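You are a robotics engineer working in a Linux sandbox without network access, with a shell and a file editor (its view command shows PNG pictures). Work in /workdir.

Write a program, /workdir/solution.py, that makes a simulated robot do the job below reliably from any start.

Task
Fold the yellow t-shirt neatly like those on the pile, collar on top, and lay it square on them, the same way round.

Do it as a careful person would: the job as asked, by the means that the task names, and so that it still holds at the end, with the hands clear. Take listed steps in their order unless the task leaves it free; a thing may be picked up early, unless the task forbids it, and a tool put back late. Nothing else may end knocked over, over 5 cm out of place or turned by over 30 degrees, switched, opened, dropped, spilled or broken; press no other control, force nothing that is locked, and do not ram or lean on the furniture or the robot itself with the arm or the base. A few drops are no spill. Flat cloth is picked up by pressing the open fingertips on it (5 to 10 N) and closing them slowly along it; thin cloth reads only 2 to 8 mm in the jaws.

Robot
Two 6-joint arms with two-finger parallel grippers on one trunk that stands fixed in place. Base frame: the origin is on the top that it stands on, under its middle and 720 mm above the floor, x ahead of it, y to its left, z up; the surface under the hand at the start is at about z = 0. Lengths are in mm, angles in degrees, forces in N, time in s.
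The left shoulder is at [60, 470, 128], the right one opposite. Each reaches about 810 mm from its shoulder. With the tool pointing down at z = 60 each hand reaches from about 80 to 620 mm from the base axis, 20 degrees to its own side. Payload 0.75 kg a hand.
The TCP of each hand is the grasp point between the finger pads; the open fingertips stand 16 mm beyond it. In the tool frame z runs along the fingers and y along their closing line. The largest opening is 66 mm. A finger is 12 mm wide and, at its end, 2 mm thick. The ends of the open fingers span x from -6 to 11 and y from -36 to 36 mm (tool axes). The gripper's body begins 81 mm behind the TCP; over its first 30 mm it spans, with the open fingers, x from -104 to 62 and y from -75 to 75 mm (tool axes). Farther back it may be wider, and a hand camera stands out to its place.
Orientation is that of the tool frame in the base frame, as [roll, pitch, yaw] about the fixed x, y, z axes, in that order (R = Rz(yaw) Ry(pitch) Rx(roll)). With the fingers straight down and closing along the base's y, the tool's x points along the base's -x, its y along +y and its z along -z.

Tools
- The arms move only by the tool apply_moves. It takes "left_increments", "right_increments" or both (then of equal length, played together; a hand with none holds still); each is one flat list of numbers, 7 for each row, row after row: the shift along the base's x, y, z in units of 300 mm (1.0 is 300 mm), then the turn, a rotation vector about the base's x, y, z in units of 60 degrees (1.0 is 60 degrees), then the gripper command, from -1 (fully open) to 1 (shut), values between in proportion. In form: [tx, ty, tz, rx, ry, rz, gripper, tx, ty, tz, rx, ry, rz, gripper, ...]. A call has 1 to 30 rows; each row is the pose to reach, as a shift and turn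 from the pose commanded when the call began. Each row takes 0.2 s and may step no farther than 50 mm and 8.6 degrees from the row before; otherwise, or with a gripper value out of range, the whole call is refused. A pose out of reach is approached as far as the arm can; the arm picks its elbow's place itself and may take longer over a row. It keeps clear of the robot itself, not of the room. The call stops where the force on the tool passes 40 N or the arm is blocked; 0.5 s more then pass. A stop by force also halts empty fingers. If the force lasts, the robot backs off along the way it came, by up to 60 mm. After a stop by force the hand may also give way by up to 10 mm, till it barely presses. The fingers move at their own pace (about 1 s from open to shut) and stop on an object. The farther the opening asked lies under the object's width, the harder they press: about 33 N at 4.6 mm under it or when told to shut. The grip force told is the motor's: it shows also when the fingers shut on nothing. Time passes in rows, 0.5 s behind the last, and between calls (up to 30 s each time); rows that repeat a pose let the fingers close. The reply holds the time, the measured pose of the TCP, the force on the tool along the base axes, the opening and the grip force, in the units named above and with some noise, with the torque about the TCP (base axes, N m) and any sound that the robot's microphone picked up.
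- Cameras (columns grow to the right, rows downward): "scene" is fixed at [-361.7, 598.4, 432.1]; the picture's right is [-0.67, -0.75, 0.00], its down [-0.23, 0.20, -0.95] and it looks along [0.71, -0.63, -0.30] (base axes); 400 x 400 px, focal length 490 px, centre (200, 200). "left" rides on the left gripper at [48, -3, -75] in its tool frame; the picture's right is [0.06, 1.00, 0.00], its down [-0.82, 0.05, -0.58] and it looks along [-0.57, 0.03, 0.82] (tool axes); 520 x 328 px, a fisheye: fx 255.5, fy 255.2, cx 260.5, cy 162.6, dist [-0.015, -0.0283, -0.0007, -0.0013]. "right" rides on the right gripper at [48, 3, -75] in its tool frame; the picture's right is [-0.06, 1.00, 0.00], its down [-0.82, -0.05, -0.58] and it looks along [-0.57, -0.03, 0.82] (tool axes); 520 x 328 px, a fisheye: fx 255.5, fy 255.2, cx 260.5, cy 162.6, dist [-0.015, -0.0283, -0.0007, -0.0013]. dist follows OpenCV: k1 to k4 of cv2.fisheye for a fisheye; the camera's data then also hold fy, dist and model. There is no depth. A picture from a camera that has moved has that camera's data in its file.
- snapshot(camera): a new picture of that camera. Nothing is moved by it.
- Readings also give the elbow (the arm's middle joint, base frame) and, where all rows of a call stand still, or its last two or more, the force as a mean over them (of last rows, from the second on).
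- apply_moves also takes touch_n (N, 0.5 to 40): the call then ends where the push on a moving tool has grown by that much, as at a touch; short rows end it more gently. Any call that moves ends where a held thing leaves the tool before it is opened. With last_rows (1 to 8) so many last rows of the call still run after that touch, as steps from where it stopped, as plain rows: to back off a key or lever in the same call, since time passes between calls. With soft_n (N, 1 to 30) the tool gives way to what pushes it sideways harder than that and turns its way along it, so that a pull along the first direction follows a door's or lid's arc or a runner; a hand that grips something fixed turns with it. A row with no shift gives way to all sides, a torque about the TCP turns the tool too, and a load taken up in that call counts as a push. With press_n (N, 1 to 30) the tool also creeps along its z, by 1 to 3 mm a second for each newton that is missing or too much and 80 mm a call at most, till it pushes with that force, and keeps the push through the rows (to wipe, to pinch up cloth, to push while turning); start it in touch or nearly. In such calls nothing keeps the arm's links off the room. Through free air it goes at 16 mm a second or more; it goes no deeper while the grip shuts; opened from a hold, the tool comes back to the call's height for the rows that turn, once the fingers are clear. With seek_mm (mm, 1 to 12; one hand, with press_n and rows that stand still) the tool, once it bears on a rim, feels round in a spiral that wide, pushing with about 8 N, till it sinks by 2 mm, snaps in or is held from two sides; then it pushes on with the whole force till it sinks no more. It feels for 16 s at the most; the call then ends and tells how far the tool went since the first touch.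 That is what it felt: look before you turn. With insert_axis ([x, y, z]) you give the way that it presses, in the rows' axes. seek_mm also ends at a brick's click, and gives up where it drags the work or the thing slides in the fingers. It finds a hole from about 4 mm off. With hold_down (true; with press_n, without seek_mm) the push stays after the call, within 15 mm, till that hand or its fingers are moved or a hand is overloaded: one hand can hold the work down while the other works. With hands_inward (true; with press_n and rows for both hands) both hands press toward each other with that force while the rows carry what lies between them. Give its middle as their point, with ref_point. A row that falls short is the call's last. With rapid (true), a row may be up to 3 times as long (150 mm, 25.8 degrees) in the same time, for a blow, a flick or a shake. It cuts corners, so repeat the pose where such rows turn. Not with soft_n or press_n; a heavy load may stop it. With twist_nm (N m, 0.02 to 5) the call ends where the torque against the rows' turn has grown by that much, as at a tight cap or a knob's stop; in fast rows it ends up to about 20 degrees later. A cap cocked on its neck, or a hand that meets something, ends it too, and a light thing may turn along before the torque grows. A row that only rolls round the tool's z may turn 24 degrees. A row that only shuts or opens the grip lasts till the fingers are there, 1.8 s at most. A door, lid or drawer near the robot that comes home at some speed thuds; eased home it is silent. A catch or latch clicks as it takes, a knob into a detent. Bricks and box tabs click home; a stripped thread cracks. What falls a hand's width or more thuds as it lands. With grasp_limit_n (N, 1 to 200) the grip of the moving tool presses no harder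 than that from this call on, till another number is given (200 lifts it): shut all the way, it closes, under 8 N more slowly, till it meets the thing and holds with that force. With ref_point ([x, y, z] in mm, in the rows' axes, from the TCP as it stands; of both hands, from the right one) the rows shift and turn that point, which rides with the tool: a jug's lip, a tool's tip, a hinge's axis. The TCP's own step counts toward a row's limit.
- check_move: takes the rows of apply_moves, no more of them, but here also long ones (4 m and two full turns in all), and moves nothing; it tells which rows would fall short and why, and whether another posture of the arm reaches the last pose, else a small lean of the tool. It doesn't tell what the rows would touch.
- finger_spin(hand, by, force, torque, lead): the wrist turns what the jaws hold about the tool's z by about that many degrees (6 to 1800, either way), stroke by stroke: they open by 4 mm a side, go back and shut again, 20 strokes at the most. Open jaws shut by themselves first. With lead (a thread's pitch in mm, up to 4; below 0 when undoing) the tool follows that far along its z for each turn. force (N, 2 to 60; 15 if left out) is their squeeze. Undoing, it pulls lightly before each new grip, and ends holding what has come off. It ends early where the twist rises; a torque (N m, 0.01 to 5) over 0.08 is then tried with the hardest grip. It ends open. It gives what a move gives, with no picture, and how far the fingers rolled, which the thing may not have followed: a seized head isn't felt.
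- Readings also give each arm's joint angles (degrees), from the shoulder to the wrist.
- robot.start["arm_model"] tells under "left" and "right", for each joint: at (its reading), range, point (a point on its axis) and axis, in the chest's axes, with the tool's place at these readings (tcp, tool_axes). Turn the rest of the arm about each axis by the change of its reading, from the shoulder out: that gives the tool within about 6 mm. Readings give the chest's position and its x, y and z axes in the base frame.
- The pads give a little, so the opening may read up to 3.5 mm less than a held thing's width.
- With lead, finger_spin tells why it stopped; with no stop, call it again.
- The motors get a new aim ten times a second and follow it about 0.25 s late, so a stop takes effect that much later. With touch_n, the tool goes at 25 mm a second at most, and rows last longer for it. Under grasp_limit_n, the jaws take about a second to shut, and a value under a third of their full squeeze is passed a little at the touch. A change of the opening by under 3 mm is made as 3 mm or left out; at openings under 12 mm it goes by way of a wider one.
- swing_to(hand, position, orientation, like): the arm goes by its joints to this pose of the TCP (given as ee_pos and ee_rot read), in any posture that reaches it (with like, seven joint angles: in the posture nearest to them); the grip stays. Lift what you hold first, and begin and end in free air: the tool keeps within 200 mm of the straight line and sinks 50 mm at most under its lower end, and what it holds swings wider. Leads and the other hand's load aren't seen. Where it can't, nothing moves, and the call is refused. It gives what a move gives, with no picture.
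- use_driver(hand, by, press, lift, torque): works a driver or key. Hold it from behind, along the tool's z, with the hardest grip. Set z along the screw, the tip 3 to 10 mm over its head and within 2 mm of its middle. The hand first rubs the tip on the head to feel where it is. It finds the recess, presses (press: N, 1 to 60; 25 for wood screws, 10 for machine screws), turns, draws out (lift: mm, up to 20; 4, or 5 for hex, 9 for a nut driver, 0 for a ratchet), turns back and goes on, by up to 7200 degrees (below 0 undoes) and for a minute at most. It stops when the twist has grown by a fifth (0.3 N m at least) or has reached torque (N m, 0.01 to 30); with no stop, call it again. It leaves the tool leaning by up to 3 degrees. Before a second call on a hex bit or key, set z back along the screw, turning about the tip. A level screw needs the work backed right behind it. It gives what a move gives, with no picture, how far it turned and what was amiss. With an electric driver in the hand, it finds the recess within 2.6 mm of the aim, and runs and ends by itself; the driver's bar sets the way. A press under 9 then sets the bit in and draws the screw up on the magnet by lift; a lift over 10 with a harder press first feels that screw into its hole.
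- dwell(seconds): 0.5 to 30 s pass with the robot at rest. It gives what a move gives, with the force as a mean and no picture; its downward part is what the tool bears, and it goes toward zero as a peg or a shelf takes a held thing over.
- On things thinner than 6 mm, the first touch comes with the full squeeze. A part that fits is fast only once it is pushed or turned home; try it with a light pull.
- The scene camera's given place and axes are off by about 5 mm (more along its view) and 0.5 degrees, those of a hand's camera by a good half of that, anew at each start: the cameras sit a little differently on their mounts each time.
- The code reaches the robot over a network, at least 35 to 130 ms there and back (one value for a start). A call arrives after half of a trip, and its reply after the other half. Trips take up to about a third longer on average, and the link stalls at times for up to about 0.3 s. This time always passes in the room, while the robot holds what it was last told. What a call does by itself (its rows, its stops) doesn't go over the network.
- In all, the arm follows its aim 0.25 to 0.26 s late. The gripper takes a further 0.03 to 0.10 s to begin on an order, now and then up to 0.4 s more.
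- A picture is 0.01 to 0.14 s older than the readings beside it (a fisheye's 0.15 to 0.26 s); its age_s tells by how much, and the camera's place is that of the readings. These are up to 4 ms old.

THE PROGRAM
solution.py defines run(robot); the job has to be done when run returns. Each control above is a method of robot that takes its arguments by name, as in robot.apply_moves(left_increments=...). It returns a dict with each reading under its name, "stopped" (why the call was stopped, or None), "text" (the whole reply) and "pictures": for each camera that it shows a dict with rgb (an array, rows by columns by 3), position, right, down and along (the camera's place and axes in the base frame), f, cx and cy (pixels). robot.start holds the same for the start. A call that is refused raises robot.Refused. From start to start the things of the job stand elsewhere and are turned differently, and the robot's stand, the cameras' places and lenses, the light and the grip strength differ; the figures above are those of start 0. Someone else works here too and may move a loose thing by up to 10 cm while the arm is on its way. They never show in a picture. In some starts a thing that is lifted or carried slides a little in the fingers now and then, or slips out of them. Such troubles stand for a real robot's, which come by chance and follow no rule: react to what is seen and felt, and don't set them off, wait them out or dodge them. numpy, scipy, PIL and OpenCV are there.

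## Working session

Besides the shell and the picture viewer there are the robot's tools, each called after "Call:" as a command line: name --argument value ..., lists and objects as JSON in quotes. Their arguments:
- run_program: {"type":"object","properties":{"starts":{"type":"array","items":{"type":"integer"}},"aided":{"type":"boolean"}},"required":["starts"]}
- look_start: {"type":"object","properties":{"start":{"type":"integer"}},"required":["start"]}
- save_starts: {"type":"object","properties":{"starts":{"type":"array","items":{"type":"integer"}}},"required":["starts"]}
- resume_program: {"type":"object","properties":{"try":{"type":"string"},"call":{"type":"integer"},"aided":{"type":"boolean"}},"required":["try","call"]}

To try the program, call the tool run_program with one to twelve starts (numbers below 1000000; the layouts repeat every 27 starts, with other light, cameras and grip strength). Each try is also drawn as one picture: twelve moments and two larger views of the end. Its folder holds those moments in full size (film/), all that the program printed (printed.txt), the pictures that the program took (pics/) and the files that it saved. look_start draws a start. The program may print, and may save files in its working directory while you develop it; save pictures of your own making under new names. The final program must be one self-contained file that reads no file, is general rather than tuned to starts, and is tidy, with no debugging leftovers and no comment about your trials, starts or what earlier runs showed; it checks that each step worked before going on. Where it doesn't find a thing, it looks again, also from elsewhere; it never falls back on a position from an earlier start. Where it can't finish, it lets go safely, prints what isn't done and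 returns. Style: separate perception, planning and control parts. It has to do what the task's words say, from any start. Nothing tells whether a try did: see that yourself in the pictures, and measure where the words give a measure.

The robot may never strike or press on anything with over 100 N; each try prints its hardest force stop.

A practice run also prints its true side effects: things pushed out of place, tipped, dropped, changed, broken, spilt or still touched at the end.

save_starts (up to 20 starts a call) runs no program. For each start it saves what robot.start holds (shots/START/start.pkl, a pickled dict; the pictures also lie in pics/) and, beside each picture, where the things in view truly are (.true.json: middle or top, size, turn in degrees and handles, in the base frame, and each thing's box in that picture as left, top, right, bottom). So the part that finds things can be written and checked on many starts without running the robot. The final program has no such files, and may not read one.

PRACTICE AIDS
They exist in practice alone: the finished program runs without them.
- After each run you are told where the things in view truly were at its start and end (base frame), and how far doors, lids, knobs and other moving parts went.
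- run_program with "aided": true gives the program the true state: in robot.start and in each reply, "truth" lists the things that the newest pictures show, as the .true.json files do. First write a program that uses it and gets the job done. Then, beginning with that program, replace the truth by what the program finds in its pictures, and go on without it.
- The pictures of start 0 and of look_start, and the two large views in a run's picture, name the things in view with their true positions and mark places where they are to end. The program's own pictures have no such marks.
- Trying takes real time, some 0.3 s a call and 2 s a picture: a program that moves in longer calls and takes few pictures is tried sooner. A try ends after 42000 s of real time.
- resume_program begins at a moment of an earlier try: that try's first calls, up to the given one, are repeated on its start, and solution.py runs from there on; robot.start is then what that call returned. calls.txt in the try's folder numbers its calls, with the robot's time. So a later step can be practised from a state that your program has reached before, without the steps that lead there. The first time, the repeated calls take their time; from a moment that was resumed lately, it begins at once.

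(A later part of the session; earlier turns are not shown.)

```bash
cd /workdir; cat src/e_control.py; cat src/c_shape.py
```

```text
# ---------------------------------------------------------------------------
# Control
# ---------------------------------------------------------------------------

# Camera stations of both hands: fingertips, outward lean, spin.
LOOK = [(((420, 200, 370), 25, 160), ((420, -150, 350), 28, 160)),
        (((220, 190, 300), 15, 150), ((170, -200, 310), 15, 150)),
        (((440, 100, 360), 35, 125), ((440, -120, 370), 35, 125))]
LOOK_AGAIN = [(((330, 120, 360), 25, 160), ((330, -150, 350), 25, 160)),
              (((400, 200, 280), 0, 90), ((400, -170, 280), 0, 90)),
              (((80, 150, 220), 25, 160), ((80, -150, 230), 25, 160)),
              (((-60, 250, 220), 0, 125), ((-60, -250, 230), 0, 125))]
SURVEY = [(((420, 130, 180), 35, 90), ((420, -150, 180), 35, 90)),
          (((400, 200, 200), 0, 0), ((400, -170, 200), 0, 0)),
          (((410, 190, 250), 10, -80), ((410, -170, 250), 10, -80))]

ROW_SHIFT, ROW_TURN, CALL_ROWS = 46.0, 8.0, 30
HOLDING_WIDTH = 0.6


def tcp(links):
    return links.tip - TCP_TO_TIP * links.tool[..., 2]


def subdivided(rows, parts):
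    steps = np.arange((len(rows) - 1) * parts + 1) / parts
    return np.stack([np.interp(steps, np.arange(len(rows)), column) for column in rows.T], -1)


class Hands:
    """Moves both arms along joint paths, pinches and releases, and takes pictures."""

    def __init__(self, robot, room):
        self.robot, self.room, self.reading = robot, room, robot.start
        self.arms = {hand: Arm(hand) for hand in HANDS}
        self.planner = Planner(self.arms, room)
        self.aims = {hand: self.joints(hand) for hand in HANDS}
        self.openings = dict.fromkeys(HANDS, FULL_OPENING)
        self.adrift = set(HANDS)
        self.fingers = {}

    def joints(self, hand):
        mirror = -SIDE[hand]
        return np.delete(self.reading[hand + "_joint angles"], 2) * [mirror, 1, 1, mirror, 1, mirror]

    def tip(self, hand):
        return self.arms[hand].links(self.joints(hand)).tip

    def holding(self, hand, thickness=0.0):
        return self.reading[hand + "_grip_width"] > max(HOLDING_WIDTH, 0.6 * thickness)

    def play(self, rows):
        """Send rows of joint angles, in as many calls as they need."""
        while len(next(iter(rows.values()))):
            increments = {}
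            for hand, joints in rows.items():
                origin, links = forward(hand, self.aims[hand]), forward(hand, joints[:CALL_ROWS])
                grip = np.full(len(links.tip), 1.0 - 2.0 * self.openings[hand] / FULL_OPENING)
                increments[hand] = np.c_[(tcp(links) - tcp(origin)) / 300.0,
                                         rotation_between(origin.tool, links.tool) / 60.0, grip]
            turned = np.max([length(values[:, 3:6]) for values in increments.values()], 0) * 60.0
            count = np.argmax(np.r_[turned, 180.0] > 170.0)
            self.reading = self.robot.apply_moves(**{hand + "_increments": values[:count].ravel().tolist()
                                                     for hand, values in increments.items()})
            if self.reading["stopped"] or "out of reach" in self.reading["text"]:
                self.aims.update({hand: self.joints(hand) for hand in rows})
                self.adrift.update(rows)
                raise Setback(self.reading["stopped"] or "a hand fell short of its path")
            self.aims.update({hand: joints[count - 1] for hand, joints in rows.items()})
            rows = {hand: joints[count:] for hand, joints in rows.items()}

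    def follow(self, paths, paces=ROW_SHIFT, wait_before=0, wait_after=0):
        """Go from the present aims along joint paths of equal length."""
        paths = {hand: subdivided(np.vstack([self.aims[hand], joints]), 4) for hand, joints in paths.items()}
        paces, needs = np.repeat(paces, 4) if np.ndim(paces) else paces, []
        for hand, joints in paths.items():
            links = forward(hand, joints)
            needs += [length(np.diff(tcp(links), axis=0)) / np.minimum(paces, ROW_SHIFT),
                      length(rotation_between(links.tool[:-1], links.tool[1:])) / ROW_TURN]
        clock = np.r_[0.0, np.cumsum(np.max(needs, 0) + 1e-6)]
        ticks = np.linspace(0.0, clock[-1], int(np.ceil(clock[-1])) + 1)[1:]
        ticks = np.r_[[0.0] * wait_before, ticks, [clock[-1]] * wait_after]
        self.play({hand: np.stack([np.interp(ticks, clock, column) for column in joints.T], -1)
                   for hand, joints in paths.items()})

    def travel(self, goals, descents=None):
        """Go through free air with open hands and come to rest; a hand without a goal is parked."""
        goals = {hand: goals[hand] if hand in goals else self.planner.parked(hand) for hand in HANDS}
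        ends = {**goals, **(descents or {})}
        self.openings = dict.fromkeys(HANDS, FULL_OPENING)
        self.follow({hand: np.vstack([joints, np.linspace(goals[hand], ends[hand], 5)])
                     for hand, joints in self.planner.route(self.aims, goals).items()}, wait_after=3)

    def bend_elbows(self):
        """Get a stretched arm to bend the usual way: with the wrist at its limit it cannot bend the other."""
        for hand in HANDS:
            joints = self.aims[hand].copy()
            if joints[2] < 20.0:
                joints[2], joints[4] = max(joints[2], 11.2), 126.0
                self.follow({hand: np.linspace(joints, joints + [0, -15, 30, 0, 0, 0], 10)}, 20.0)

    def anchor(self):
        """Tell the robot the aims outright, where its own may have come to differ from them."""
        for hand in sorted(self.adrift):
            links = forward(hand, self.aims[hand])
            angles = Rotation.from_matrix(links.tool).as_euler("xyz", degrees=True)
            self.reading = self.robot.swing_to(hand=hand, position=tcp(links).tolist(), orientation=angles.tolist(),
                                               like=list(self.reading[hand + "_joint angles"]))
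        self.adrift.clear()

    def view(self, hand):
        return View(self.arms[hand], self.robot.snapshot(camera=hand)["pictures"][hand], self.joints(hand))

    def views(self, stations):
        views = []
        for station in stations:
            self.travel({hand: self.arms[hand].joints(*view_pose(hand, *pose)) for hand, pose in zip(HANDS, station)})
            views += [self.view(hand) for hand in HANDS]
        for view in views:
            self.fingers[view.arm.hand] = self.fingers.get(view.arm.hand, True) & ~view.open
        self.anchor()
        return views

    def stations_over(self, pile):
        """Camera stations from which the right hand sees the pile from above."""
        poses = [((*pile.centre + shift, 330), 0, spin) for shift, spin in [((80, 0), 90), ((-80, 60), 160)]]
        return [(LOOK[1][0], pose) for pose in poses if self.planner.feasible("right", *view_pose("right", *pose))]

    def press_depth(self, hand, point):
        """How far to aim under the cloth for a push of some 8 N: the arm is softer the farther it reaches.

        On the pile the fingers stay above the other shirts.
        """
        if self.room.surface(point[:2], PILE_MARGIN):
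            return -10.0
        return np.clip(length(point[:2] - SHOULDER[hand][:2]) / 100.0, 2.5, 7.0)

    def pinch(self, plan, outline):
        """Look closely, press the open fingertips on the cloth and shut them. Returns the corrections."""
        grips = plan.grips
        poses = {hand: (at_height(grips[hand].point, path.tips[0, 2]), path.tools[0])
                 for hand, path in plan.paths.items()}
        hovers = {hand: self.arms[hand].joints(tip + HOVER * UP, tool) for hand, (tip, tool) in poses.items()}
        self.travel({hand: joints - [0, 8, 0, 0, 0, 0] for hand, joints in hovers.items()}, hovers)
        shifts, lags, goals, depths = {}, {}, {}, {}
        for hand, (tip, _) in poses.items():
            shifts[hand] = at_height(outline.shift_in(self.view(hand), self.fingers[hand], grips[hand]), 0.0)
            lags[hand], depths[hand] = self.tip(hand) - (tip + HOVER * UP), self.press_depth(hand, tip)
            goals[hand] = tip + shifts[hand] - lags[hand] - depths[hand] * UP
        self.openings.update({hand: grip.opening for hand, grip in grips.items()})
        heights, paces = np.array([25.0, 12.0, 0.0]), np.array([25.0, 13.0, 12.0])
        for _ in range(5):
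            self.follow({hand: self.arms[hand].joints(goals[hand] + heights[:, None] * UP, tool)
                         for hand, (_, tool) in poses.items()}, paces)
            held_up = {hand: (self.tip(hand) - goals[hand] - lags[hand])[2] for hand in poses}
            if all(held_up[hand] > 0.55 * depths[hand] for hand in poses):
                break
            for hand in poses:
                goals[hand] = goals[hand] - (depths[hand] - held_up[hand]) * UP
            heights, paces = np.zeros(1), 12.0
        self.openings.update(dict.fromkeys(poses, 0.0))
        shares = np.array([[0.35], [0.7], [1.0]])[-3 if any(grip.sweep for grip in grips.values()) else -1:]
        self.play({hand: self.arms[hand].joints(goals[hand] + shares * (plan.paths[hand].tips[0] - tip), tool)
                   for hand, (tip, tool) in poses.items()})
        if len(shares) > 1:
            self.play({hand: self.aims[hand][None] for hand in poses})
        if not all(self.holding(hand, grip.thickness) for hand, grip in grips.items()):
            raise Setback("the fingers caught too little cloth")
        return shifts

    def carry(self, plan, outline):
        """Pinch the cloth, take it along the planned paths, and let go before their last leg."""
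        shifts = self.pinch(plan, outline)
        paths = {hand: leading(hand, self.arms[hand].joints(path.tips + shifts[hand], path.tools))
                 for hand, path in plan.paths.items()}
        try:
            for first, last in zip(plan.rests, plan.rests[1:]):
                releasing = last == plan.rests[-1]
                if releasing:
                    self.openings.update(dict.fromkeys(paths, plan.opening))
                self.follow({hand: joints[first + 1:last + 1] for hand, joints in paths.items()},
                            plan.paces[first:last], wait_before=int(releasing))
                if not releasing and not all(self.holding(hand) for hand in paths):
                    raise Setback("the cloth slipped out of the fingers")
        except Setback:
            self.take_back(paths)
            raise

    def take_back(self, paths):
        """Return the cloth that the hands still hold the way it came."""
        if any(self.openings[hand] == 0.0 and self.holding(hand) for hand in paths):
            reached = sum(length(joints - self.aims[hand]) for hand, joints in paths.items()).argmin()
            self.follow({hand: joints[1:reached][::-1] for hand, joints in paths.items()}, 35.0)

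    def let_go(self):
        """Open the hands and lift them clear, as far as they can move."""
        self.openings.update({hand: PINCH_OPENING for hand in HANDS if self.openings[hand] == 0.0})
        rises = {hand: np.linspace(np.zeros(6), [0.0, 8.0 * (self.tip(hand)[2] < 150.0), 0.0, 0.0, 0.0, 0.0], 5)
                 for hand in HANDS}
        with contextlib.suppress(Setback, self.robot.Refused):
            self.follow({hand: self.aims[hand] - rises[hand] for hand in HANDS}, wait_before=1)

# ---------------------------------------------------------------------------
# Perception: the shirt's shape
# ---------------------------------------------------------------------------

# The pattern of a flat t-shirt about its middle: across to the right, and along to the collar.
HEM = np.array([157.0, -212.0])
ARMPIT = np.array([157.0, 40.0])
CUFF = np.array([197.0, 22.0])
SLEEVE = np.array([240.0, 106.0])
SHOULDER_SEAM = np.array([150.0, 166.0])
COLLAR = np.array([50.0, 209.0])
NECK = np.array([20.0, 200.0])
PATTERN_CELL, PATTERN_SPAN = 2.0, 600.0
HEM_FITS, SHIRT_FITS = 5.5, 18.0


class Pattern:
    """A flat piece of cloth, given by the corners of its right half."""

    def __init__(self, *half):
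        corners = np.vstack([half, np.array(half[::-1]) * [-1, 1]])
        size = int(2 * PATTERN_SPAN / PATTERN_CELL)
        cells = ((corners[:, ::-1] + PATTERN_SPAN) / PATTERN_CELL).round().astype(np.int32)
        self.field = PATTERN_CELL * signed_distance(cv2.fillPoly(np.zeros((size, size), np.uint8), [cells], 1) > 0)
        self.points = resample(corners, 14.0)

    def distance(self, points):
        return lookup(self.field, (points + PATTERN_SPAN) / PATTERN_CELL)


SHIRT = Pattern(HEM, ARMPIT, CUFF, SLEEVE, SHOULDER_SEAM, COLLAR, NECK)
BODY = Pattern(HEM, SHOULDER_SEAM, COLLAR, NECK)


def beyond_fold(points, angle, offset):
    """How far points lie beyond a fold line, and the line's normal."""
    normal = unit(angle)
    return (points * normal).sum(-1, keepdims=True) - np.asarray(offset)[..., None], normal


def folded(points, folds):
    for angle, offset in folds:
        beyond, normal = beyond_fold(points, angle, offset)
        points = points - 2 * np.maximum(beyond, 0.0) * normal
    return points


class Shape:
    """The shirt lying on the table, folded along lines given as (normal's angle, offset).

    The sleeves may be tucked in.
    """

    def __init__(self, centre, toward, folds=()):
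        self.frame = Box(np.asarray(centre, float), toward, 0.0, 0.0)
        self.folds = [tuple(fold) for fold in folds]

    def place(self, points):
        return self.frame.place(folded(np.asarray(points, float), self.folds))

    def folded_along(self, fold):
        return Shape(self.frame.centre, self.frame.heading, self.folds + [fold])

    def distance(self, xy, pattern):
        """The signed distance of table points from the folded pattern."""
        points = self.frame.local(xy)[None]
        cut = np.full(points.shape[:-1], -np.inf)
        for angle, offset in reversed(self.folds):
            beyond, normal = beyond_fold(points, angle, offset)
            cut = np.concatenate([np.maximum(cut, beyond[..., 0])] * 2)
            points = np.concatenate([points, points - 2 * beyond * normal])
        return np.maximum(cut, pattern.distance(points)).min(0)

    def errors(self, outline):
        """How far the outline is from this shape, and this shape's edges are outside the outline."""
        points = outline.points[::3]
        return np.r_[np.maximum(self.distance(points, SHIRT), 0.0) + np.minimum(self.distance(points, BODY), 0.0),
                     np.maximum(outline.distance(self.place(BODY.points)), 0.0)]

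    def misfit(self, outline):
        return np.sqrt(np.mean(self.errors(outline) ** 2))

    def roughness(self, outline):
        """Over 1 where the outline falls short of this shape as it does when the hem or collar is folded under."""
        collar = self.place(BODY.points[BODY.points[:, 1] > 170.0])
        return max(self.misfit(outline) / 9.0, outline.distance(collar).max() / 18.0)

    def sleeve_tucked(self, outline):
        """Whether the left sleeve lies folded in."""
        points = self.frame.local(outline.points)
        return not ((points[:, 0] < 30.0 - SLEEVE[0]) & (points[:, 1] > 0.0)).any()

    def fitted(self, outline):
        def shape(values):
            return Shape(values[:2], values[2], values[3:].reshape(-1, 2))

        def errors(values):
            return np.r_[shape(values).errors(outline), values[3:] - start[3:]]

        start = np.r_[self.frame.centre, self.frame.heading, np.ravel(self.folds)]
        return shape(least_squares(errors, start, x_scale="jac", loss="soft_l1", f_scale=3.0, max_nfev=25).x)


# A hem's heading to the collar, its right (1) and left (-1) corners, and how much of it lies in wrinkles.
Hem = namedtuple("Hem", "axis corners slack")


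def spread_hem(outline):
    """The hem if it lies spread out with the sides next to it; else None."""
    edges = BODY.points[(BODY.points[:, 1] < -60.0) & (length(np.abs(BODY.points) - np.abs(HEM)) > 40.0)]

    def errors(pose):
        return outline.distance(Shape(pose[:2], pose[2]).place(edges))

    best, least = None, HEM_FITS
    for corner, side in itertools.product(outline.corners(), (1, -1)):
        toward = corner.inward - 45.0 * side
        centre = Shape(corner.point, toward).place(-HEM * [side, 1])
        if outline.distance(Shape(centre, toward).place([0.0, -100.0])) < -60.0:
            pose = least_squares(errors, np.r_[centre, toward], loss="soft_l1", f_scale=3.0).x
            shape = Shape(pose[:2], pose[2])
            stray = np.maximum(shape.distance(outline.points, SHIRT) - 25.0, 0.0)
            misfit = np.sqrt(np.mean(errors(pose) ** 2) + np.mean(stray ** 2))
            if misfit < least:
                best, least = Hem(pose[2], {end: shape.place(HEM * [end, 1]) for end in (1, -1)}, 0.0), misfit
    return best


def trailing_hem(outline, held):
    """The hem if it trails straight from the corner that the second of two hands has let go; else None."""
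    for anchor, corner in itertools.product(outline.corners_near(held[1:]), outline.corners()):
        chord = corner.point - anchor.point
        edge = outline.distance(np.linspace(anchor.point, corner.point, 17)[2:-2])
        if (235.0 < length(chord) < 2 * HEM[0] and corner.angle < 108.0 and -20.0 < edge.min() and edge.max() < 10.0
                and length(corner.point - held).min() > 150.0):
            side = int(np.sign((outline.centre - anchor.point) @ unit(heading(chord) + 90.0)))
            return Hem(heading(chord) + 90.0 * side, {side: corner.point, -side: anchor.point},
                       HEM[0] - length(chord) / 2)
    return None


def far_pair(outline, held):
    """A corner that a hand has let go and a far one that hung from it, from left to right; else nothing.

    Hung from one hand, the other sleeve trails on the outer side; hung from two, it is the sharpest corner below.
    Blunt corners are mere folds.
    """
    def promise(pair):
        anchor, corner = pair
        return length(corner.point - anchor.point) + (0.6 * corner.point[0] if len(held) == 1 else -4.0 * corner.angle)

    pairs = [(anchor, corner) for anchor, corner in itertools.product(outline.corners_near(held), outline.corners())
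             if length(corner.point - anchor.point) > (370.0 if len(held) == 1 else 300.0)
             and corner.angle < 121.0 and length(corner.point - held).min() > 150.0]
    return sorted(max(pairs, key=promise, default=()), key=lambda corner: -corner.point[1])


# The pile's rounded edges stand out by this much beyond its outline.
PILE_RIM = 4.0
FRONT_SEAM = 0.03
HIGHEST_LOFT = 47.0


class Packet:
    """The folded shirt with its collar about `toward` a heading, measured against the top shirt of the pile."""

    def __init__(self, outline, toward, pile):
        self.outline = outline
        self.model = pile._replace(width=pile.width + 2 * PILE_RIM, length=pile.length + 2 * PILE_RIM)
        self.box = Box.around(outline.points, toward)

    def gaps(self):
        """How far the cloth stays inside its rectangle, along both sides and along the folded edge."""
        x, y = self.box.width / 2, self.box.length / 2
        edges = np.linspace([[-x, 15.0 - y], [x, 15.0 - y], [15.0 - x, -y]],
                            [[-x, y - 60.0], [x, y - 60.0], [x - 15.0, -y]], 20)
        return self.outline.distance(self.box.place(edges))

    def offset(self):
        """How far the edge that lies worst is from that of the pile."""
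        points, half = self.model.local(self.outline.points), np.array(self.model[2:]) / 2
        return np.abs([points.min(0) + half, points.max(0) - half]).max()

    def fold_flaw(self, leeway):
        """What is not neat about the fold, or None."""
        box, gaps = self.box, self.gaps()
        if max(abs(box.width - self.model.width), abs(box.length - self.model.length)) > 20.0 * leeway:
            return f"the folded shirt measures {box.width:.0f} by {box.length:.0f} mm"
        if 1.0 - self.outline.area / (box.width * box.length) > 0.128 * leeway or gaps.max() > 20.0 * leeway:
            return "the folded shirt is not square"
        if np.median(gaps, 0).max() > 11.0 * leeway:
            return "something sticks out of the folded shirt"
        seam = neckline_strength(self.outline.views, "yellow", box.collar_end(), box.heading, self.outline.height + 6.0)
        if seam < 0.8 * FRONT_SEAM / leeway:
            return "the collar does not show in the middle on top"
        return None

    def loft_flaw(self, leeway):
        """What shows that it is not smooth as it lies on the table, or None."""
        return "the folded shirt is lumpy" if loft(self.outline.views, self.box) > HIGHEST_LOFT * leeway else None

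    def place_flaw(self, leeway):
        """What is wrong with how it lies on the pile, or None."""
        if self.offset() > 19.0 * leeway:
            return "the shirt's edges do not lie over those of the pile"
        if abs(wrap(self.box.heading - self.model.heading)) > 8.0 * leeway:
            return "the shirt does not lie square on the pile"
        share, weight = vote(self.outline.views, "coloured", at_height(GRID, self.outline.height - 20.0))
        if (self.box.distance(GRID[(share > 0.8) & (weight > 0.05)]) > 25.0).sum() * CELL ** 2 > 500:
            return "the pile stands out under the shirt"
        return None
```

```bash
cd /workdir; cat src/b_perception.py
```

```text
# ---------------------------------------------------------------------------
# Perception: pictures, calibration and the top view
# ---------------------------------------------------------------------------

CELL = 2.5
FINGERFUL = 480.0
PINCH_OPENING, SWEEP = 46.0, 20.0
LEAST_SIDE_ROOM = 600.0
WELL_SEEN, CLEAR_AGREEMENT = 0.4, 0.2
GRID_ORIGIN = np.array([-220.0, -640.0])
GRID = GRID_ORIGIN + CELL * np.moveaxis(np.indices((420, 512)), 0, -1)


def to_cells(xy):
    return (np.asarray(xy) - GRID_ORIGIN) / CELL


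def lookup(image, cells):
    cells = np.asarray(cells, float)
    values = ndimage.map_coordinates(image, cells.reshape(-1, 2).T, order=1, mode="nearest")
    return values.reshape(cells.shape[:-1])


def signed_distance(mask):
    """Distance in cells from the mask's border, negative inside."""
    return np.where(mask, 0.5 - ndimage.distance_transform_edt(mask),
                    ndimage.distance_transform_edt(~mask) - 0.5)


def largest_patch(mask):
    labels, count = ndimage.label(ndimage.binary_opening(mask))
    if not count:
        return np.zeros_like(mask)
    return ndimage.binary_fill_holes(labels == np.bincount(labels.ravel())[1:].argmax() + 1)


def border(mask):
    contours, _ = cv2.findContours(mask.astype(np.uint8), cv2.RETR_EXTERNAL, cv2.CHAIN_APPROX_NONE)
    return GRID_ORIGIN + CELL * max(contours, key=len)[:, 0, ::-1]


def blur(image, sigma):
    return cv2.GaussianBlur(image.astype(np.float32), (0, 0), sigma)


def detail(image, valid, fine, coarse):
    """Band-pass filter that ignores what lies outside `valid`."""
    def smooth(sigma):
        return blur(image * valid, sigma) / (blur(valid, sigma) + 1e-4)
    return (smooth(fine) - smooth(coarse)) * valid


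class View:
    """A picture of a hand's camera, sorted by colour, with the camera's pose."""

    # Turn and shift of the camera that the arm's model does not explain.
    SPREAD = np.array([0.3, 0.3, 0.3, 2.5, 2.5, 2.5])

    def __init__(self, arm, picture, joints):
        self.arm, self.picture, self.joints = arm, picture, joints
        read = forward(arm.hand, joints)
        self.mount_place = (np.asarray(picture["position"]) - read.tip) @ read.tool
        self.mount_axes = np.array([picture[k] for k in ("right", "down", "along")]) @ read.tool
        self.play = np.zeros(len(self.SPREAD))
        self.sort_colours(np.asarray(picture["rgb"]))

    def sort_colours(self, rgb):
        logs = np.log(blur(rgb, 0.7) + 6.0)
        chroma = logs[..., [0, 2]] - logs[..., [1]]
        dark = logs.max(-1) < np.log(70.0)
        fingers = dark & (logs.max(-1) > np.log(30.0))
        if fingers.any():
            chroma -= np.median(chroma[fingers], 0)
        red, blue = chroma[..., 0], chroma[..., 1]
        grey = ndimage.binary_opening((length(chroma) < 0.11) | (dark & (blue > -0.4)), iterations=2)
        self.open = ~ndimage.binary_dilation(grey, iterations=3)
        self.yellow = (blue < -0.45) & (red > -0.05) & (red < -blue)
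        self.table = ndimage.binary_erosion((red < -0.09) & (blue > -0.35) & ~dark, iterations=2)
        self.coloured = (red > 0.27) & ~self.yellow & (blue > -0.45)
        self.brightness = np.log(rgb[..., :2].mean(-1) + 6.0)

    def pose(self, change=None):
        """The camera's place and axes, for any changes to the arm's errors and the play."""
        values = np.r_[self.arm.errors, self.play] + (0.0 if change is None else change)
        links = self.arm.links(self.joints, values[..., :15])
        offset = links.tool @ (self.mount_place + values[..., 12:15])[..., None]
        turn = rotation(values[..., 15:18]) @ links.tool @ rotation(values[..., 9:12])
        return links.tip + offset[..., 0] + values[..., 18:], self.mount_axes @ np.swapaxes(turn, -1, -2)

    def doubt(self):
        """How far the play may be from nothing; wider for a view that has proved to be far off."""
        return self.SPREAD * max(1.0, (length(self.play / self.SPREAD) / 2.5) ** 2)

    def rays(self, points):
        place, axes = self.pose()
        return (points - place) @ axes.T

    def ground(self, rays):
        """Where rays meet the table, and how that depends on the pose's parameters."""
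        step = 0.01
        place, axes = self.pose(np.vstack([np.zeros(21), step * np.eye(21)]))
        way = rays @ axes
        spots = place[:, None, :2] - way[..., :2] * place[:, None, 2:] / way[..., 2:]
        return spots[0], np.moveaxis(spots[1:] - spots[0], 0, -1) / step

    def sample(self, points, *images):
        """The images' values where a grid of points shows; zero outside the picture."""
        lens, rays = self.picture, self.rays(points)
        radius = length(rays[..., :2]) + 1e-9
        angle = np.arctan2(radius, rays[..., 2])
        bent = angle * np.polyval(np.r_[np.asarray(lens["dist"])[::-1], 1.0], angle ** 2)
        scale = np.where(angle < 1.1, bent, 100.0) / radius
        columns = (lens["cx"] + lens["f"] * scale * rays[..., 0]).astype(np.float32)
        rows = (lens["cy"] + lens["fy"] * scale * rays[..., 1]).astype(np.float32)
        return [cv2.remap(image.astype(np.float32), columns, rows, cv2.INTER_LINEAR) for image in images]

    def weight(self, points):
        """How well the points are seen: most from near by and from straight above."""
        way = self.pose()[0] - points
        return (way[..., 2] / length(way)) ** 4 * (400.0 / length(way)) ** 2

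    def texture(self):
        """The table's mottling seen from above, and where it is seen."""
        image, table = self.sample(at_height(GRID, 0.0), blur(self.brightness, 0.7), self.table)
        valid = (table > 0.99).astype(np.float32)
        grain = detail(image, valid, 1.0, 5.0)
        if valid.any():
            grain /= 1.5 * np.median(np.abs(grain[valid > 0])) + 1e-9
        energy = blur(np.minimum(grain ** 2, 100.0), 3.5)
        return (grain / np.sqrt(1.0 + energy ** 2 / 4)).astype(np.float32), valid


def match_textures(first, second, search, half=18, spacing=26):
    """Table points of the first texture, and where the second one shows them."""
    size = 2 * half + 1
    usable = (cv2.blur(first[1], (size, size)) > 0.9) & (cv2.blur(second[1], (size, size)) > 0.6)
    padded = np.pad(second[0], search + half)
    pairs = []
    for row, column in np.argwhere(usable[half:-half:spacing, half:-half:spacing]) * spacing + half:
        patch = first[0][row - half:row + half + 1, column - half:column + half + 1]
        window = padded[row:row + size + 2 * search, column:column + size + 2 * search]
        scores = cv2.matchTemplate(window, patch, cv2.TM_CCOEFF_NORMED)
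        _, best, _, (j, i) = cv2.minMaxLoc(scores)
        if best > 0.5 and 0 < min(i, j) and max(i, j) < 2 * search:
            before, after = scores[[i - 1, i], [j, j - 1]], scores[[i + 1, i], [j, j + 1]]
            peak = [i, j] + 0.5 * (before - after) / (before + after - 2 * best - 1e-6)
            pairs.append([[row, column], peak + [row - search, column - search]])
    pairs = np.array(pairs, np.float32).reshape(-1, 2, 2)
    if len(pairs) < 5:
        return None
    _, agree = cv2.estimateAffine2D(pairs[:, 0].copy(), pairs[:, 1].copy(), ransacReprojThreshold=2.5)
    if agree is None or agree.sum() < 5:
        return None
    return at_height(GRID_ORIGIN + CELL * pairs[agree[:, 0] > 0].transpose(1, 0, 2), 0.0)


def robust_rows(misfit, slope, scale):
    """Weighted rows of a least-squares problem in which points that fit badly count little."""
    weight = 0.5 / np.sqrt(1.0 + (length(misfit) / scale) ** 2)
    return (misfit * weight[:, None]).ravel(), (slope * weight[:, None, None]).reshape(misfit.size, -1)


def calibrate(arms, views):
    """Find the arms' errors from how the table's mottling lines up between the views."""
    owners = [(arms[hand], "errors") for hand in HANDS] + [(view, "play") for view in views]
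    ends = np.cumsum([len(owner.SPREAD) for owner, _ in owners])
    slots = np.split(np.arange(ends[-1]), ends[:-1])
    columns = [np.r_[slots[HANDS.index(view.arm.hand)], slot] for view, slot in zip(views, slots[2:])]
    for search in (36, 12, 4):
        textures = [view.texture() for view in views]
        ties = []
        for i, j in itertools.combinations(range(len(views)), 2):
            points = match_textures(textures[i], textures[j], search)
            if points is not None:
                ties.append((i, views[i].rays(points[0]), j, views[j].rays(points[1])))
        for scale in (30.0, 8.0, 2.0):
            values = np.concatenate([getattr(*owner) for owner in owners])
            doubt = np.concatenate([Arm.SPREAD] * 2 + [view.doubt() for view in views])
            normal, gradient = np.diag(doubt ** -2.0), values / doubt ** 2
            for i, rays_i, j, rays_j in ties:
                (spots_i, slope_i), (spots_j, slope_j) = views[i].ground(rays_i), views[j].ground(rays_j)
                slope = np.zeros(spots_i.shape + values.shape)
                slope[..., columns[i]] += slope_i
                slope[..., columns[j]] -= slope_j
                misfit, slope = robust_rows(spots_i - spots_j, slope, scale)
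                normal += slope.T @ slope
                gradient += slope.T @ misfit
            values -= np.linalg.solve(normal, gradient)
            for owner, slot in zip(owners, slots):
                setattr(*owner, values[slot])
    if len(ties) < len(views):
        raise Setback("the cameras' views of the table do not line up")


def table_texture(views):
    """The table's mottling from all views, as a reference for later ones."""
    grains, valids = zip(*(view.texture() for view in views))
    weights = np.array([valid * view.weight(at_height(GRID, 0.0)) for valid, view in zip(valids, views)])
    grain = (weights * grains).sum(0) / (weights.sum(0) + 1e-6)
    return grain.astype(np.float32), (weights.sum(0) > 0.02).astype(np.float32)


def register(view, reference):
    """Refine a view's pose against the table's mottling."""
    points = match_textures(view.texture(), reference, 12, spacing=13)
    if points is None:
        return
    rays = view.rays(points[0])
    for scale in (8.0, 2.0, 2.0):
        spots, slope = view.ground(rays)
        misfit, slope = robust_rows(spots - points[1, :, :2], slope[..., 15:], scale)
        view.play = view.play - np.linalg.solve(slope.T @ slope + np.diag(view.doubt() ** -2.0),
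                                                slope.T @ misfit + view.play / view.doubt() ** 2)


def vote(views, colour, points):
    """The share of the views that show a colour at a grid of points, and their total weight."""
    votes, total = 0.0, 0.0
    for view in views:
        shown, visible = view.sample(points, getattr(view, colour), view.open)
        weight = view.weight(points) * (visible > 0.99)
        votes, total = votes + weight * shown, total + weight
    return votes / (total + 1e-9), total


class Outline:
    """The yellow shirt seen from above, taken to lie at a given height."""

    def __init__(self, views, height):
        self.views, self.height = views, height
        share, weight = vote(views, "yellow", at_height(GRID, height))
        seen = weight > 0.04
        nearest_seen = ndimage.distance_transform_edt(~seen, return_distances=False, return_indices=True)
        # Against the dark robot only slanting views count, and they show cloth that lies beyond the spot.
        trusted = (weight > WELL_SEEN) | (robot_distance(at_height(GRID, 0.0)) > 25.0)
        cloth = (share > 0.65)[tuple(nearest_seen)] & trusted
        self.mask = largest_patch(blur(cloth, 1.0) > 0.5)
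        if (self.mask & seen).sum() * CELL ** 2 < 5000:
            raise Setback("the yellow shirt is not in view")
        self.field = CELL * signed_distance(self.mask)
        self.points = resample(border(self.mask), 4.0)
        self.centre = GRID[self.mask].mean(0)
        self.area = self.mask.sum() * CELL ** 2
        self.poorly_seen = (lookup(weight, to_cells(self.points)) < WELL_SEEN).mean()

    def distance(self, xy):
        return lookup(self.field, to_cells(xy))

    def corners(self, reach=45.0):
        """The outline's corners, sharpest first, as (point, inward heading, opening angle)."""
        steps = int(reach / 4.0)
        before = np.roll(self.points, steps, 0) - self.points
        after = np.roll(self.points, -steps, 0) - self.points
        angle = np.abs(wrap(heading(before) - heading(after)))
        inward = heading(before / length(before)[:, None] + after / length(after)[:, None])
        angle[self.distance(self.points + 8.0 * unit(inward)) > 0] = 180.0
        sharpest = angle <= ndimage.minimum_filter1d(angle, steps + 1, mode="wrap")
        found = sorted(np.flatnonzero(sharpest & (angle <= max(140.0, angle.min()))), key=lambda i: angle[i])
        return [Corner(self.points[i], inward[i], angle[i]) for i in found]

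    def corners_near(self, points):
        """The corner nearest to each of the points that has one close by."""
        nearest = [(min(self.corners(), key=lambda corner: length(corner.point - point)), point) for point in points]
        return [corner for corner, point in nearest if length(corner.point - point) < 70.0]

    def long_box(self, near_heading):
        """The rectangle round the outline that runs along its long axis."""
        axis = heading(np.linalg.eigh(np.cov(GRID[self.mask].T))[1][:, 1])
        return Box.along(self.points, near_heading + wrap(2 * (axis - near_heading)) / 2)

    def spot(self, point, inward):
        return pinch_spot(lambda xy: self.distance(xy) < 0, point, inward)

    def grip(self, corner):
        """A pinch that closes across the tip of a corner."""
        return Grip(self.spot(corner.point, corner.inward), corner.inward, corner.inward + 90.0)

    def edge_grip(self, corner, closing, over):
        """A pinch near a corner that sweeps the cloth's edge along `closing` against the inner finger."""
        return Grip(self.spot(corner.point, corner.inward), corner.inward, closing, SWEEP, over)

    def shoulder_grip(self, strip, side, slant):
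        """A pinch at the right (side 1) or left (-1) shoulder of a strip, the farther out the greater the slant."""
        corner, closing = self.outermost(strip.heading - slant * side), strip.heading + 180.0 - 15.0 * side
        return Grip(self.spot(corner.point, corner.inward) + 2.0 * unit(closing), corner.inward, closing,
                    SWEEP + 2.0, strip.heading + 180.0, 3.0, PINCH_OPENING + 4.0)

    def packet_grip(self, packet, toward, among, closing):
        """A pinch through all layers of a folded shirt, where some of its edge stands out along a heading."""
        edge = self.outermost(toward, among)
        return Grip(edge.point + 20.0 * unit(edge.inward), edge.inward, closing, SWEEP - 1.0, packet.heading + 180.0,
                    thickness=9.0, opening=60.0, steady=True)

    def side_grip(self, packet, side, below):
        """A pinch at the right (side 1) or left (-1) edge of a folded shirt, `below` its collar."""
        level = np.abs(packet.local(self.points)[:, 1] - packet.length / 2 + below) < 5.0
        return self.packet_grip(packet, packet.heading - 90.0 * side, level, packet.heading + 180.0 - 80.0 * side)

    def fold_grip(self, packet):
        """A pinch in the middle of a folded shirt's folded edge."""
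        middle = np.abs(packet.local(self.points)[:, 0]) < 5.0
        return self.packet_grip(packet, packet.heading + 180.0, middle, packet.heading)

    def outermost(self, toward, among=slice(None)):
        """The corner that stands out farthest along a heading, among some of the outline's points."""
        points = self.points[among]
        if not len(points):
            raise Unreachable("the shirt has no edge where it is to be pinched")
        return Corner(points[np.argmax(points @ unit(toward))], toward + 180.0)

    def shift_in(self, view, fingers, grip):
        """How far from its place in this outline a view from just above shows the spot to pinch."""
        def is_cloth(xy):
            return view.sample(at_height(xy, self.height), view.yellow & ~fingers)[0] > 0.5

        shift = pinch_spot(is_cloth, grip.point, grip.inward) - self.spot(grip.point, grip.inward)
        if length(shift) > 25.0:
            raise Setback("the shirt is no longer where it was seen")
        return shift


Corner = namedtuple("Corner", "point inward angle", defaults=(90.0,))

# A pinch at `point`: the fingers close along `closing` while the hand moves that way by `sweep`.
# `over` is the heading along which the cloth is then turned over, if it is.
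# The inner finger presses on cloth of some `thickness`; the outer one reaches down beside it.
# A `steady` hand keeps the tilt with which it has pinched, so as not to twist the cloth.
# Where the arm needs it, the fingers may close askew by up to `skew`.
Grip = namedtuple("Grip", "point inward closing sweep over thickness opening steady skew",
                  defaults=(0.0, 0.0, 0.0, PINCH_OPENING, False, 90.0))


def pinch_spot(is_cloth, point, inward, radius=60.0, step=1.25):
    """The middle of the fingerful of cloth near `point` that stands out farthest against `inward`."""
    steps = np.arange(-radius, radius + step, step)
    patch = np.stack(np.meshgrid(steps, steps, indexing="ij"), -1)
    cloth = patch[ndimage.binary_opening(is_cloth(point + patch), iterations=2)]
    count = int(FINGERFUL / step ** 2)
    if len(cloth) < 2 * count:
        raise Setback("the shirt is not where it was expected")
    depth = cloth @ unit(inward) + (cloth @ unit(inward + 90.0)) ** 2 / 150.0
    return point + cloth[np.argsort(depth)[:count]].mean(0)


class Box(namedtuple("Box", "centre heading width length")):
    """A rectangle on the table; its length runs along `heading`."""

    @classmethod
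    def around(cls, points, near_heading):
        angle = cv2.minAreaRect(points.astype(np.float32))[2]
        return cls.along(points, near_heading + (angle - near_heading + 45.0) % 90.0 - 45.0)

    @classmethod
    def along(cls, points, angle):
        axes = unit(np.array([angle - 90.0, angle]))
        low, high = (points @ axes.T).min(0), (points @ axes.T).max(0)
        return cls((low + high) / 2 @ axes, angle, *(high - low))

    def place(self, local):
        return self.centre + np.asarray(local) @ unit(np.array([self.heading - 90.0, self.heading]))

    def collar_end(self):
        return self.place([0.0, self.length / 2])

    def corners(self):
        return self.place(np.array([[1, 1], [-1, 1], [-1, -1], [1, -1]]) * [self.width / 2, self.length / 2])

    def local(self, xy):
        return (xy - self.centre) @ unit(np.array([self.heading - 90.0, self.heading])).T

    def distance(self, xy):
        beyond = np.abs(self.local(xy)) - [self.width / 2, self.length / 2]
        return length(np.maximum(beyond, 0.0)) + np.minimum(beyond.max(-1), 0.0)


def neckline_strength(views, colour, top, toward, height):
    """How clearly the dark seam of a front neckline shows in the middle below the collar's top at `top`."""
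    patch = at_height(Box(top, toward, 0.0, 0.0).place(np.moveaxis(np.mgrid[-90:91:2.0, -120:21:2.0], 0, -1)), height)
    grain, total = 0.0, 1e-12
    for view in views:
        image, valid = view.sample(patch, view.brightness, getattr(view, colour) & view.open)
        valid = ndimage.binary_erosion(valid > 0.99, iterations=2)
        weight = valid * view.weight(patch) ** 5
        grain, total = grain + weight * detail(image, valid, 1.0, 4.0), total + weight
    middle, depth, half_width, rise, slant = (grid.reshape(-1, 1) for grid in np.meshgrid(
        np.arange(-18.0, 19.0, 2.0), np.arange(48.0, 83.0, 2.0), [35.0, 44.0], [15.0, 22.0, 29.0], [-5.0, 0.0, 5.0]))
    along = np.linspace(-1.0, 1.0, 41)
    seams = np.stack([middle + half_width * along, rise * np.abs(along) ** 2.3 + slant * along - depth], -1)
    return np.percentile(-lookup(grain / total, (seams + [90.0, 120.0]) / 2.0), 35, axis=1).max()


def loft(views, box):
    """How high the yellow cloth's lumps stand over the table, by the heights at which the views of its knit agree."""
    x, y = box.width / 2 - 18.0, box.length / 2 - 25.0
    patch = box.place(np.moveaxis(np.mgrid[-x:x:1.5, -y:y:1.5], 0, -1))

    def agreement(height):
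        points, grains, weights = at_height(patch, height), [], []
        for view in views:
            image, valid = view.sample(points, view.brightness, view.yellow & view.open)
            grain = detail(image, valid > 0.99, 0.8, 3.0)
            weights.append((valid > 0.99) * view.weight(points) ** 0.5)
            grains.append(weights[-1] * grain / np.sqrt(blur(grain ** 2, 5.0) + 1e-6))
        products = [blur(np.sum(parts, 0) ** 2 - np.sum(np.square(parts), 0), 7.0) for parts in (grains, weights)]
        return products[0] / (products[1] + 1e-3)

    heights = np.arange(4.0, 80.0, 2.0)
    scores = np.array([agreement(height) for height in heights])
    return np.percentile(heights[scores.argmax(0)] * (scores.max(0) > CLEAR_AGREEMENT), 96)


def pile_border(views, top):
    share, weight = vote(views, "coloured", at_height(GRID, top - 10.0))
    patch = largest_patch((share > 0.6) & (weight > 0.05))
    if patch.sum() * CELL ** 2 < 15000:
        raise Setback("the pile is not in view")
    return resample(border(patch), 4.0)


def find_pile(views):
    """The top shirt of the pile as a Box headed to its collar, and the pile's height."""
    share, weight = vote(views, "coloured", at_height(GRID, 30.0))
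    patch = largest_patch((share > 0.5) & (weight > 0.05))
    if patch.sum() * CELL ** 2 < 15000:
        raise Setback("the pile is not in view")
    around = ndimage.find_objects(ndimage.binary_dilation(patch, iterations=20).astype(int))[0]

    def disagreement(height):
        share, weight = vote(views, "coloured", at_height(GRID[around], height))
        return (share * (1 - share) * (weight > 0.05)).sum()

    top = min(np.arange(10.0, 100.0, 3.0), key=disagreement) + 10.0
    points = pile_border(views, top)
    boxes = [Box.around(points, angle) for angle in (0.0, 90.0, 180.0, -90.0)]
    return max(boxes, key=lambda box: neckline_strength(views, "coloured", box.collar_end(), box.heading, top)), top


def follow_pile(views, pile, top):
    """The pile where the views show it; None unless they show all of it."""
    try:
        seen = Box.around(pile_border(views, top), pile.heading)
    except Setback:
        return None
    if max(abs(seen.width - pile.width), abs(seen.length - pile.length)) > 10.0:
        return None
    return pile._replace(centre=seen.centre, heading=seen.heading)


def find_walls(views):
    """The table's far and side edges, as outward normals and their distances from the origin."""
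    count = sum(view.sample(at_height(GRID, 0.0), view.table)[0] > 0.9 for view in views)
    hull = cv2.convexHull(border(largest_patch(count >= 2)).astype(np.float32))[:, 0]
    normals = unit(np.arange(-90.0, 91.0, 2.0))
    return normals, np.maximum((hull @ normals.T).max(0), LEAST_SIDE_ROOM * np.abs(normals[:, 1]))
```

```bash
cd /workdir; for s in 137 150; do echo == $s; cut -c1-170 runs/036_start$s/printed.txt | head -70; done; cat src/z_a.py | head -95
```

```text
== 137
== 150


# --- practice recorder ---
import pickle,time,traceback,builtins
np.set_printoptions(precision=1,suppress=True,linewidth=200)
def print(*a):
    with open('log.txt','a') as f: builtins.print(*a,file=f)
def dump(x):
    with open('rec.pkl','ab') as f: pickle.dump(x,f)
class Rec:
    def __init__(s,robot):
        s.r=robot; s.start=robot.start; s.Refused=robot.Refused; s.n=0; s.t0=time.time(); s.Y=None; s.tag=''; s.shut=False
    def note(s,name,a,r):
        s.n+=1
        for t in r.get('truth') or []:
            if t['name'][0]=='y': s.Y=t
        dump(dict(kind='call',n=s.n,name=name,args=a,tag=s.tag,reply={k:v for k,v in r.items() if k!='pictures' or name=='snapshot'}))
    def __getattr__(s,name):
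        def f(**a):
            t=time.time(); r=getattr(s.r,name)(**a); s.note(name,a,r)
            if name=='apply_moves':
                H=[h for h in('left','right') if h+'_increments' in a]
                g=[a[h+'_increments'][-1] for h in H]
                if max(g)>-.99 or r['stopped'] or 'reach' in r['text']:
                    print(f"  [{s.n}] t={r['time_s']} real {time.time()-t:.0f}",*[f"{h[0]} {np.array(r[h+'_ee_pos'])} F{np.array(r[h+'_wrist_force'])} w{r[h+'_grip_width']}" for h in H],r['stopped'] or '',*[f'{k}:{v}' for k,v in r.items() if 'reach' in k or 'sound' in k])
                shut=max(g)>.99
                if shut or s.shut:
                    s.snapshot(camera='scene')
                    if s.tag not in('drag','lay_by_ends'):
                        for h in H: s.snapshot(camera=h)
                s.shut=shut
            return r
        return f
MOVES=14
class Dev(Job):
    moves=0; rounds=0; force=False
    def survey(self):
        Job.survey(self); print('pile',np.r_[self.room.pile.centre,self.room.pile[1:]],self.room.pile_top,'placement',self.placement.frame[:2])
    def enter(self,stage):
        if stage==self.spread and self.stage==self.stack: self.rounds+=1
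        Job.enter(self,stage)
    def look(self,*a):
        before=self.room.pile; o=Job.look(self,*a); p=self.room.pile
        print('  pile','unseen' if p is before else np.r_[p.centre-before.centre,p.heading-before.heading])
        dump(dict(kind='look',n=self.hands.robot.n,height=o.height,nviews=len(o.views),play=[v.play for v in o.views],errors={h:a.errors for h,a in self.hands.arms.items()},points=o.points,truth=self.hands.robot.Y,pile=tuple(self.room.pile),top=self.room.pile_top,walls=self.room.walls,shape=self.shapes and (tuple(self.shapes[-1].frame),self.shapes[-1].folds)))
        return o
    def fold_side(self,outline,frame,fold,*a):
        s=self.shapes[0]; print(' fold',np.round(fold,1),[int(x) for x in a],'shape',frame.centre,round(frame.heading,1),np.ravel(s.folds),round(s.misfit(outline),1)); Job.fold_side(self,outline,frame,fold,*a)
    def fold_half(self,o,b):
        print(' strip',np.r_[b.centre,b[1:]]); Job.fold_half(self,o,b)
    def attempt(self,*a):
        if self.force and self.moves>=MOVES: raise StopIteration
        r=Job.attempt(self,*a); self.moves+=1; return r
_ff,_pf,_loft=Packet.fold_flaw,Packet.place_flaw,loft
def ff(self,leeway):
    b,m,g,o=self.box,self.model,self.gaps(),self.outline; f=_ff(self,leeway); on=o.height>20
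    s=neckline_strength(o.views,'yellow',b.collar_end(),b.heading,o.height+6.)
    print('ON PILE' if on else ' packet',np.r_[m.local(b.centre),wrap(b.heading-m.heading)] if on else np.r_[b.centre,b.heading],f'{b.width:.0f}x{b.length:.0f} f{o.area/b.width/b.length:.2f} g{np.median(g,0).max():.0f}/{g.max():.0f} s{100*s:.1f}',f); return f
def pf(self,leeway):
    f=_pf(self,leeway); print('PLACE',f or 'OK'); job=JOB[0]
    if not f and job.force and job.rounds==0: job.hands.robot.snapshot(camera='scene'); return 'forced'
    return f
def loft(*a):
    r=_loft(*a); print('loft',r); return r
Packet.fold_flaw,Packet.place_flaw=ff,pf
def traced(name):
    f=getattr(Dev,name)
    def g(self,*a,**k):
        print('STEP',name,'call',self.hands.robot.n,'real',round(time.time()-self.hands.robot.t0)); self.hands.robot.tag=name; return f(self,*a,**k)
    setattr(Dev,name,g)
for name in('drag','lay_by_hem','lay_by_ends','fold_side','fold_half','lay_on_pile'): traced(name)
_carry=Hands.carry
def carry(self,plan,outline):
    dump(dict(kind='plan',n=self.robot.n,tag=self.robot.tag,paths={h:tuple(p) for h,p in plan.paths.items()},rests=plan.rests,grips={h:tuple(c) for h,c in plan.grips.items()})); return _carry(self,plan,outline)
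Hands.carry=carry
_shift=Outline.shift_in
def shift_in(self,*a):
    s=_shift(self,*a); print('  shift',s); return s
Outline.shift_in=shift_in
JOB=[None]
def script(job,R):
    JOB[0]=job; job.force='truth' in R.start
    for _ in range(MOVES+6 if job.force else STEP_LIMIT):
        try: job.step()
        except StopIteration: return print('CUT')
        if job.stage is None: return print('DONE',job.flaw)
def run(robot):
    R=Rec(robot)
    try: script(Dev(R),R)
    except Exception: print(traceback.format_exc())
```

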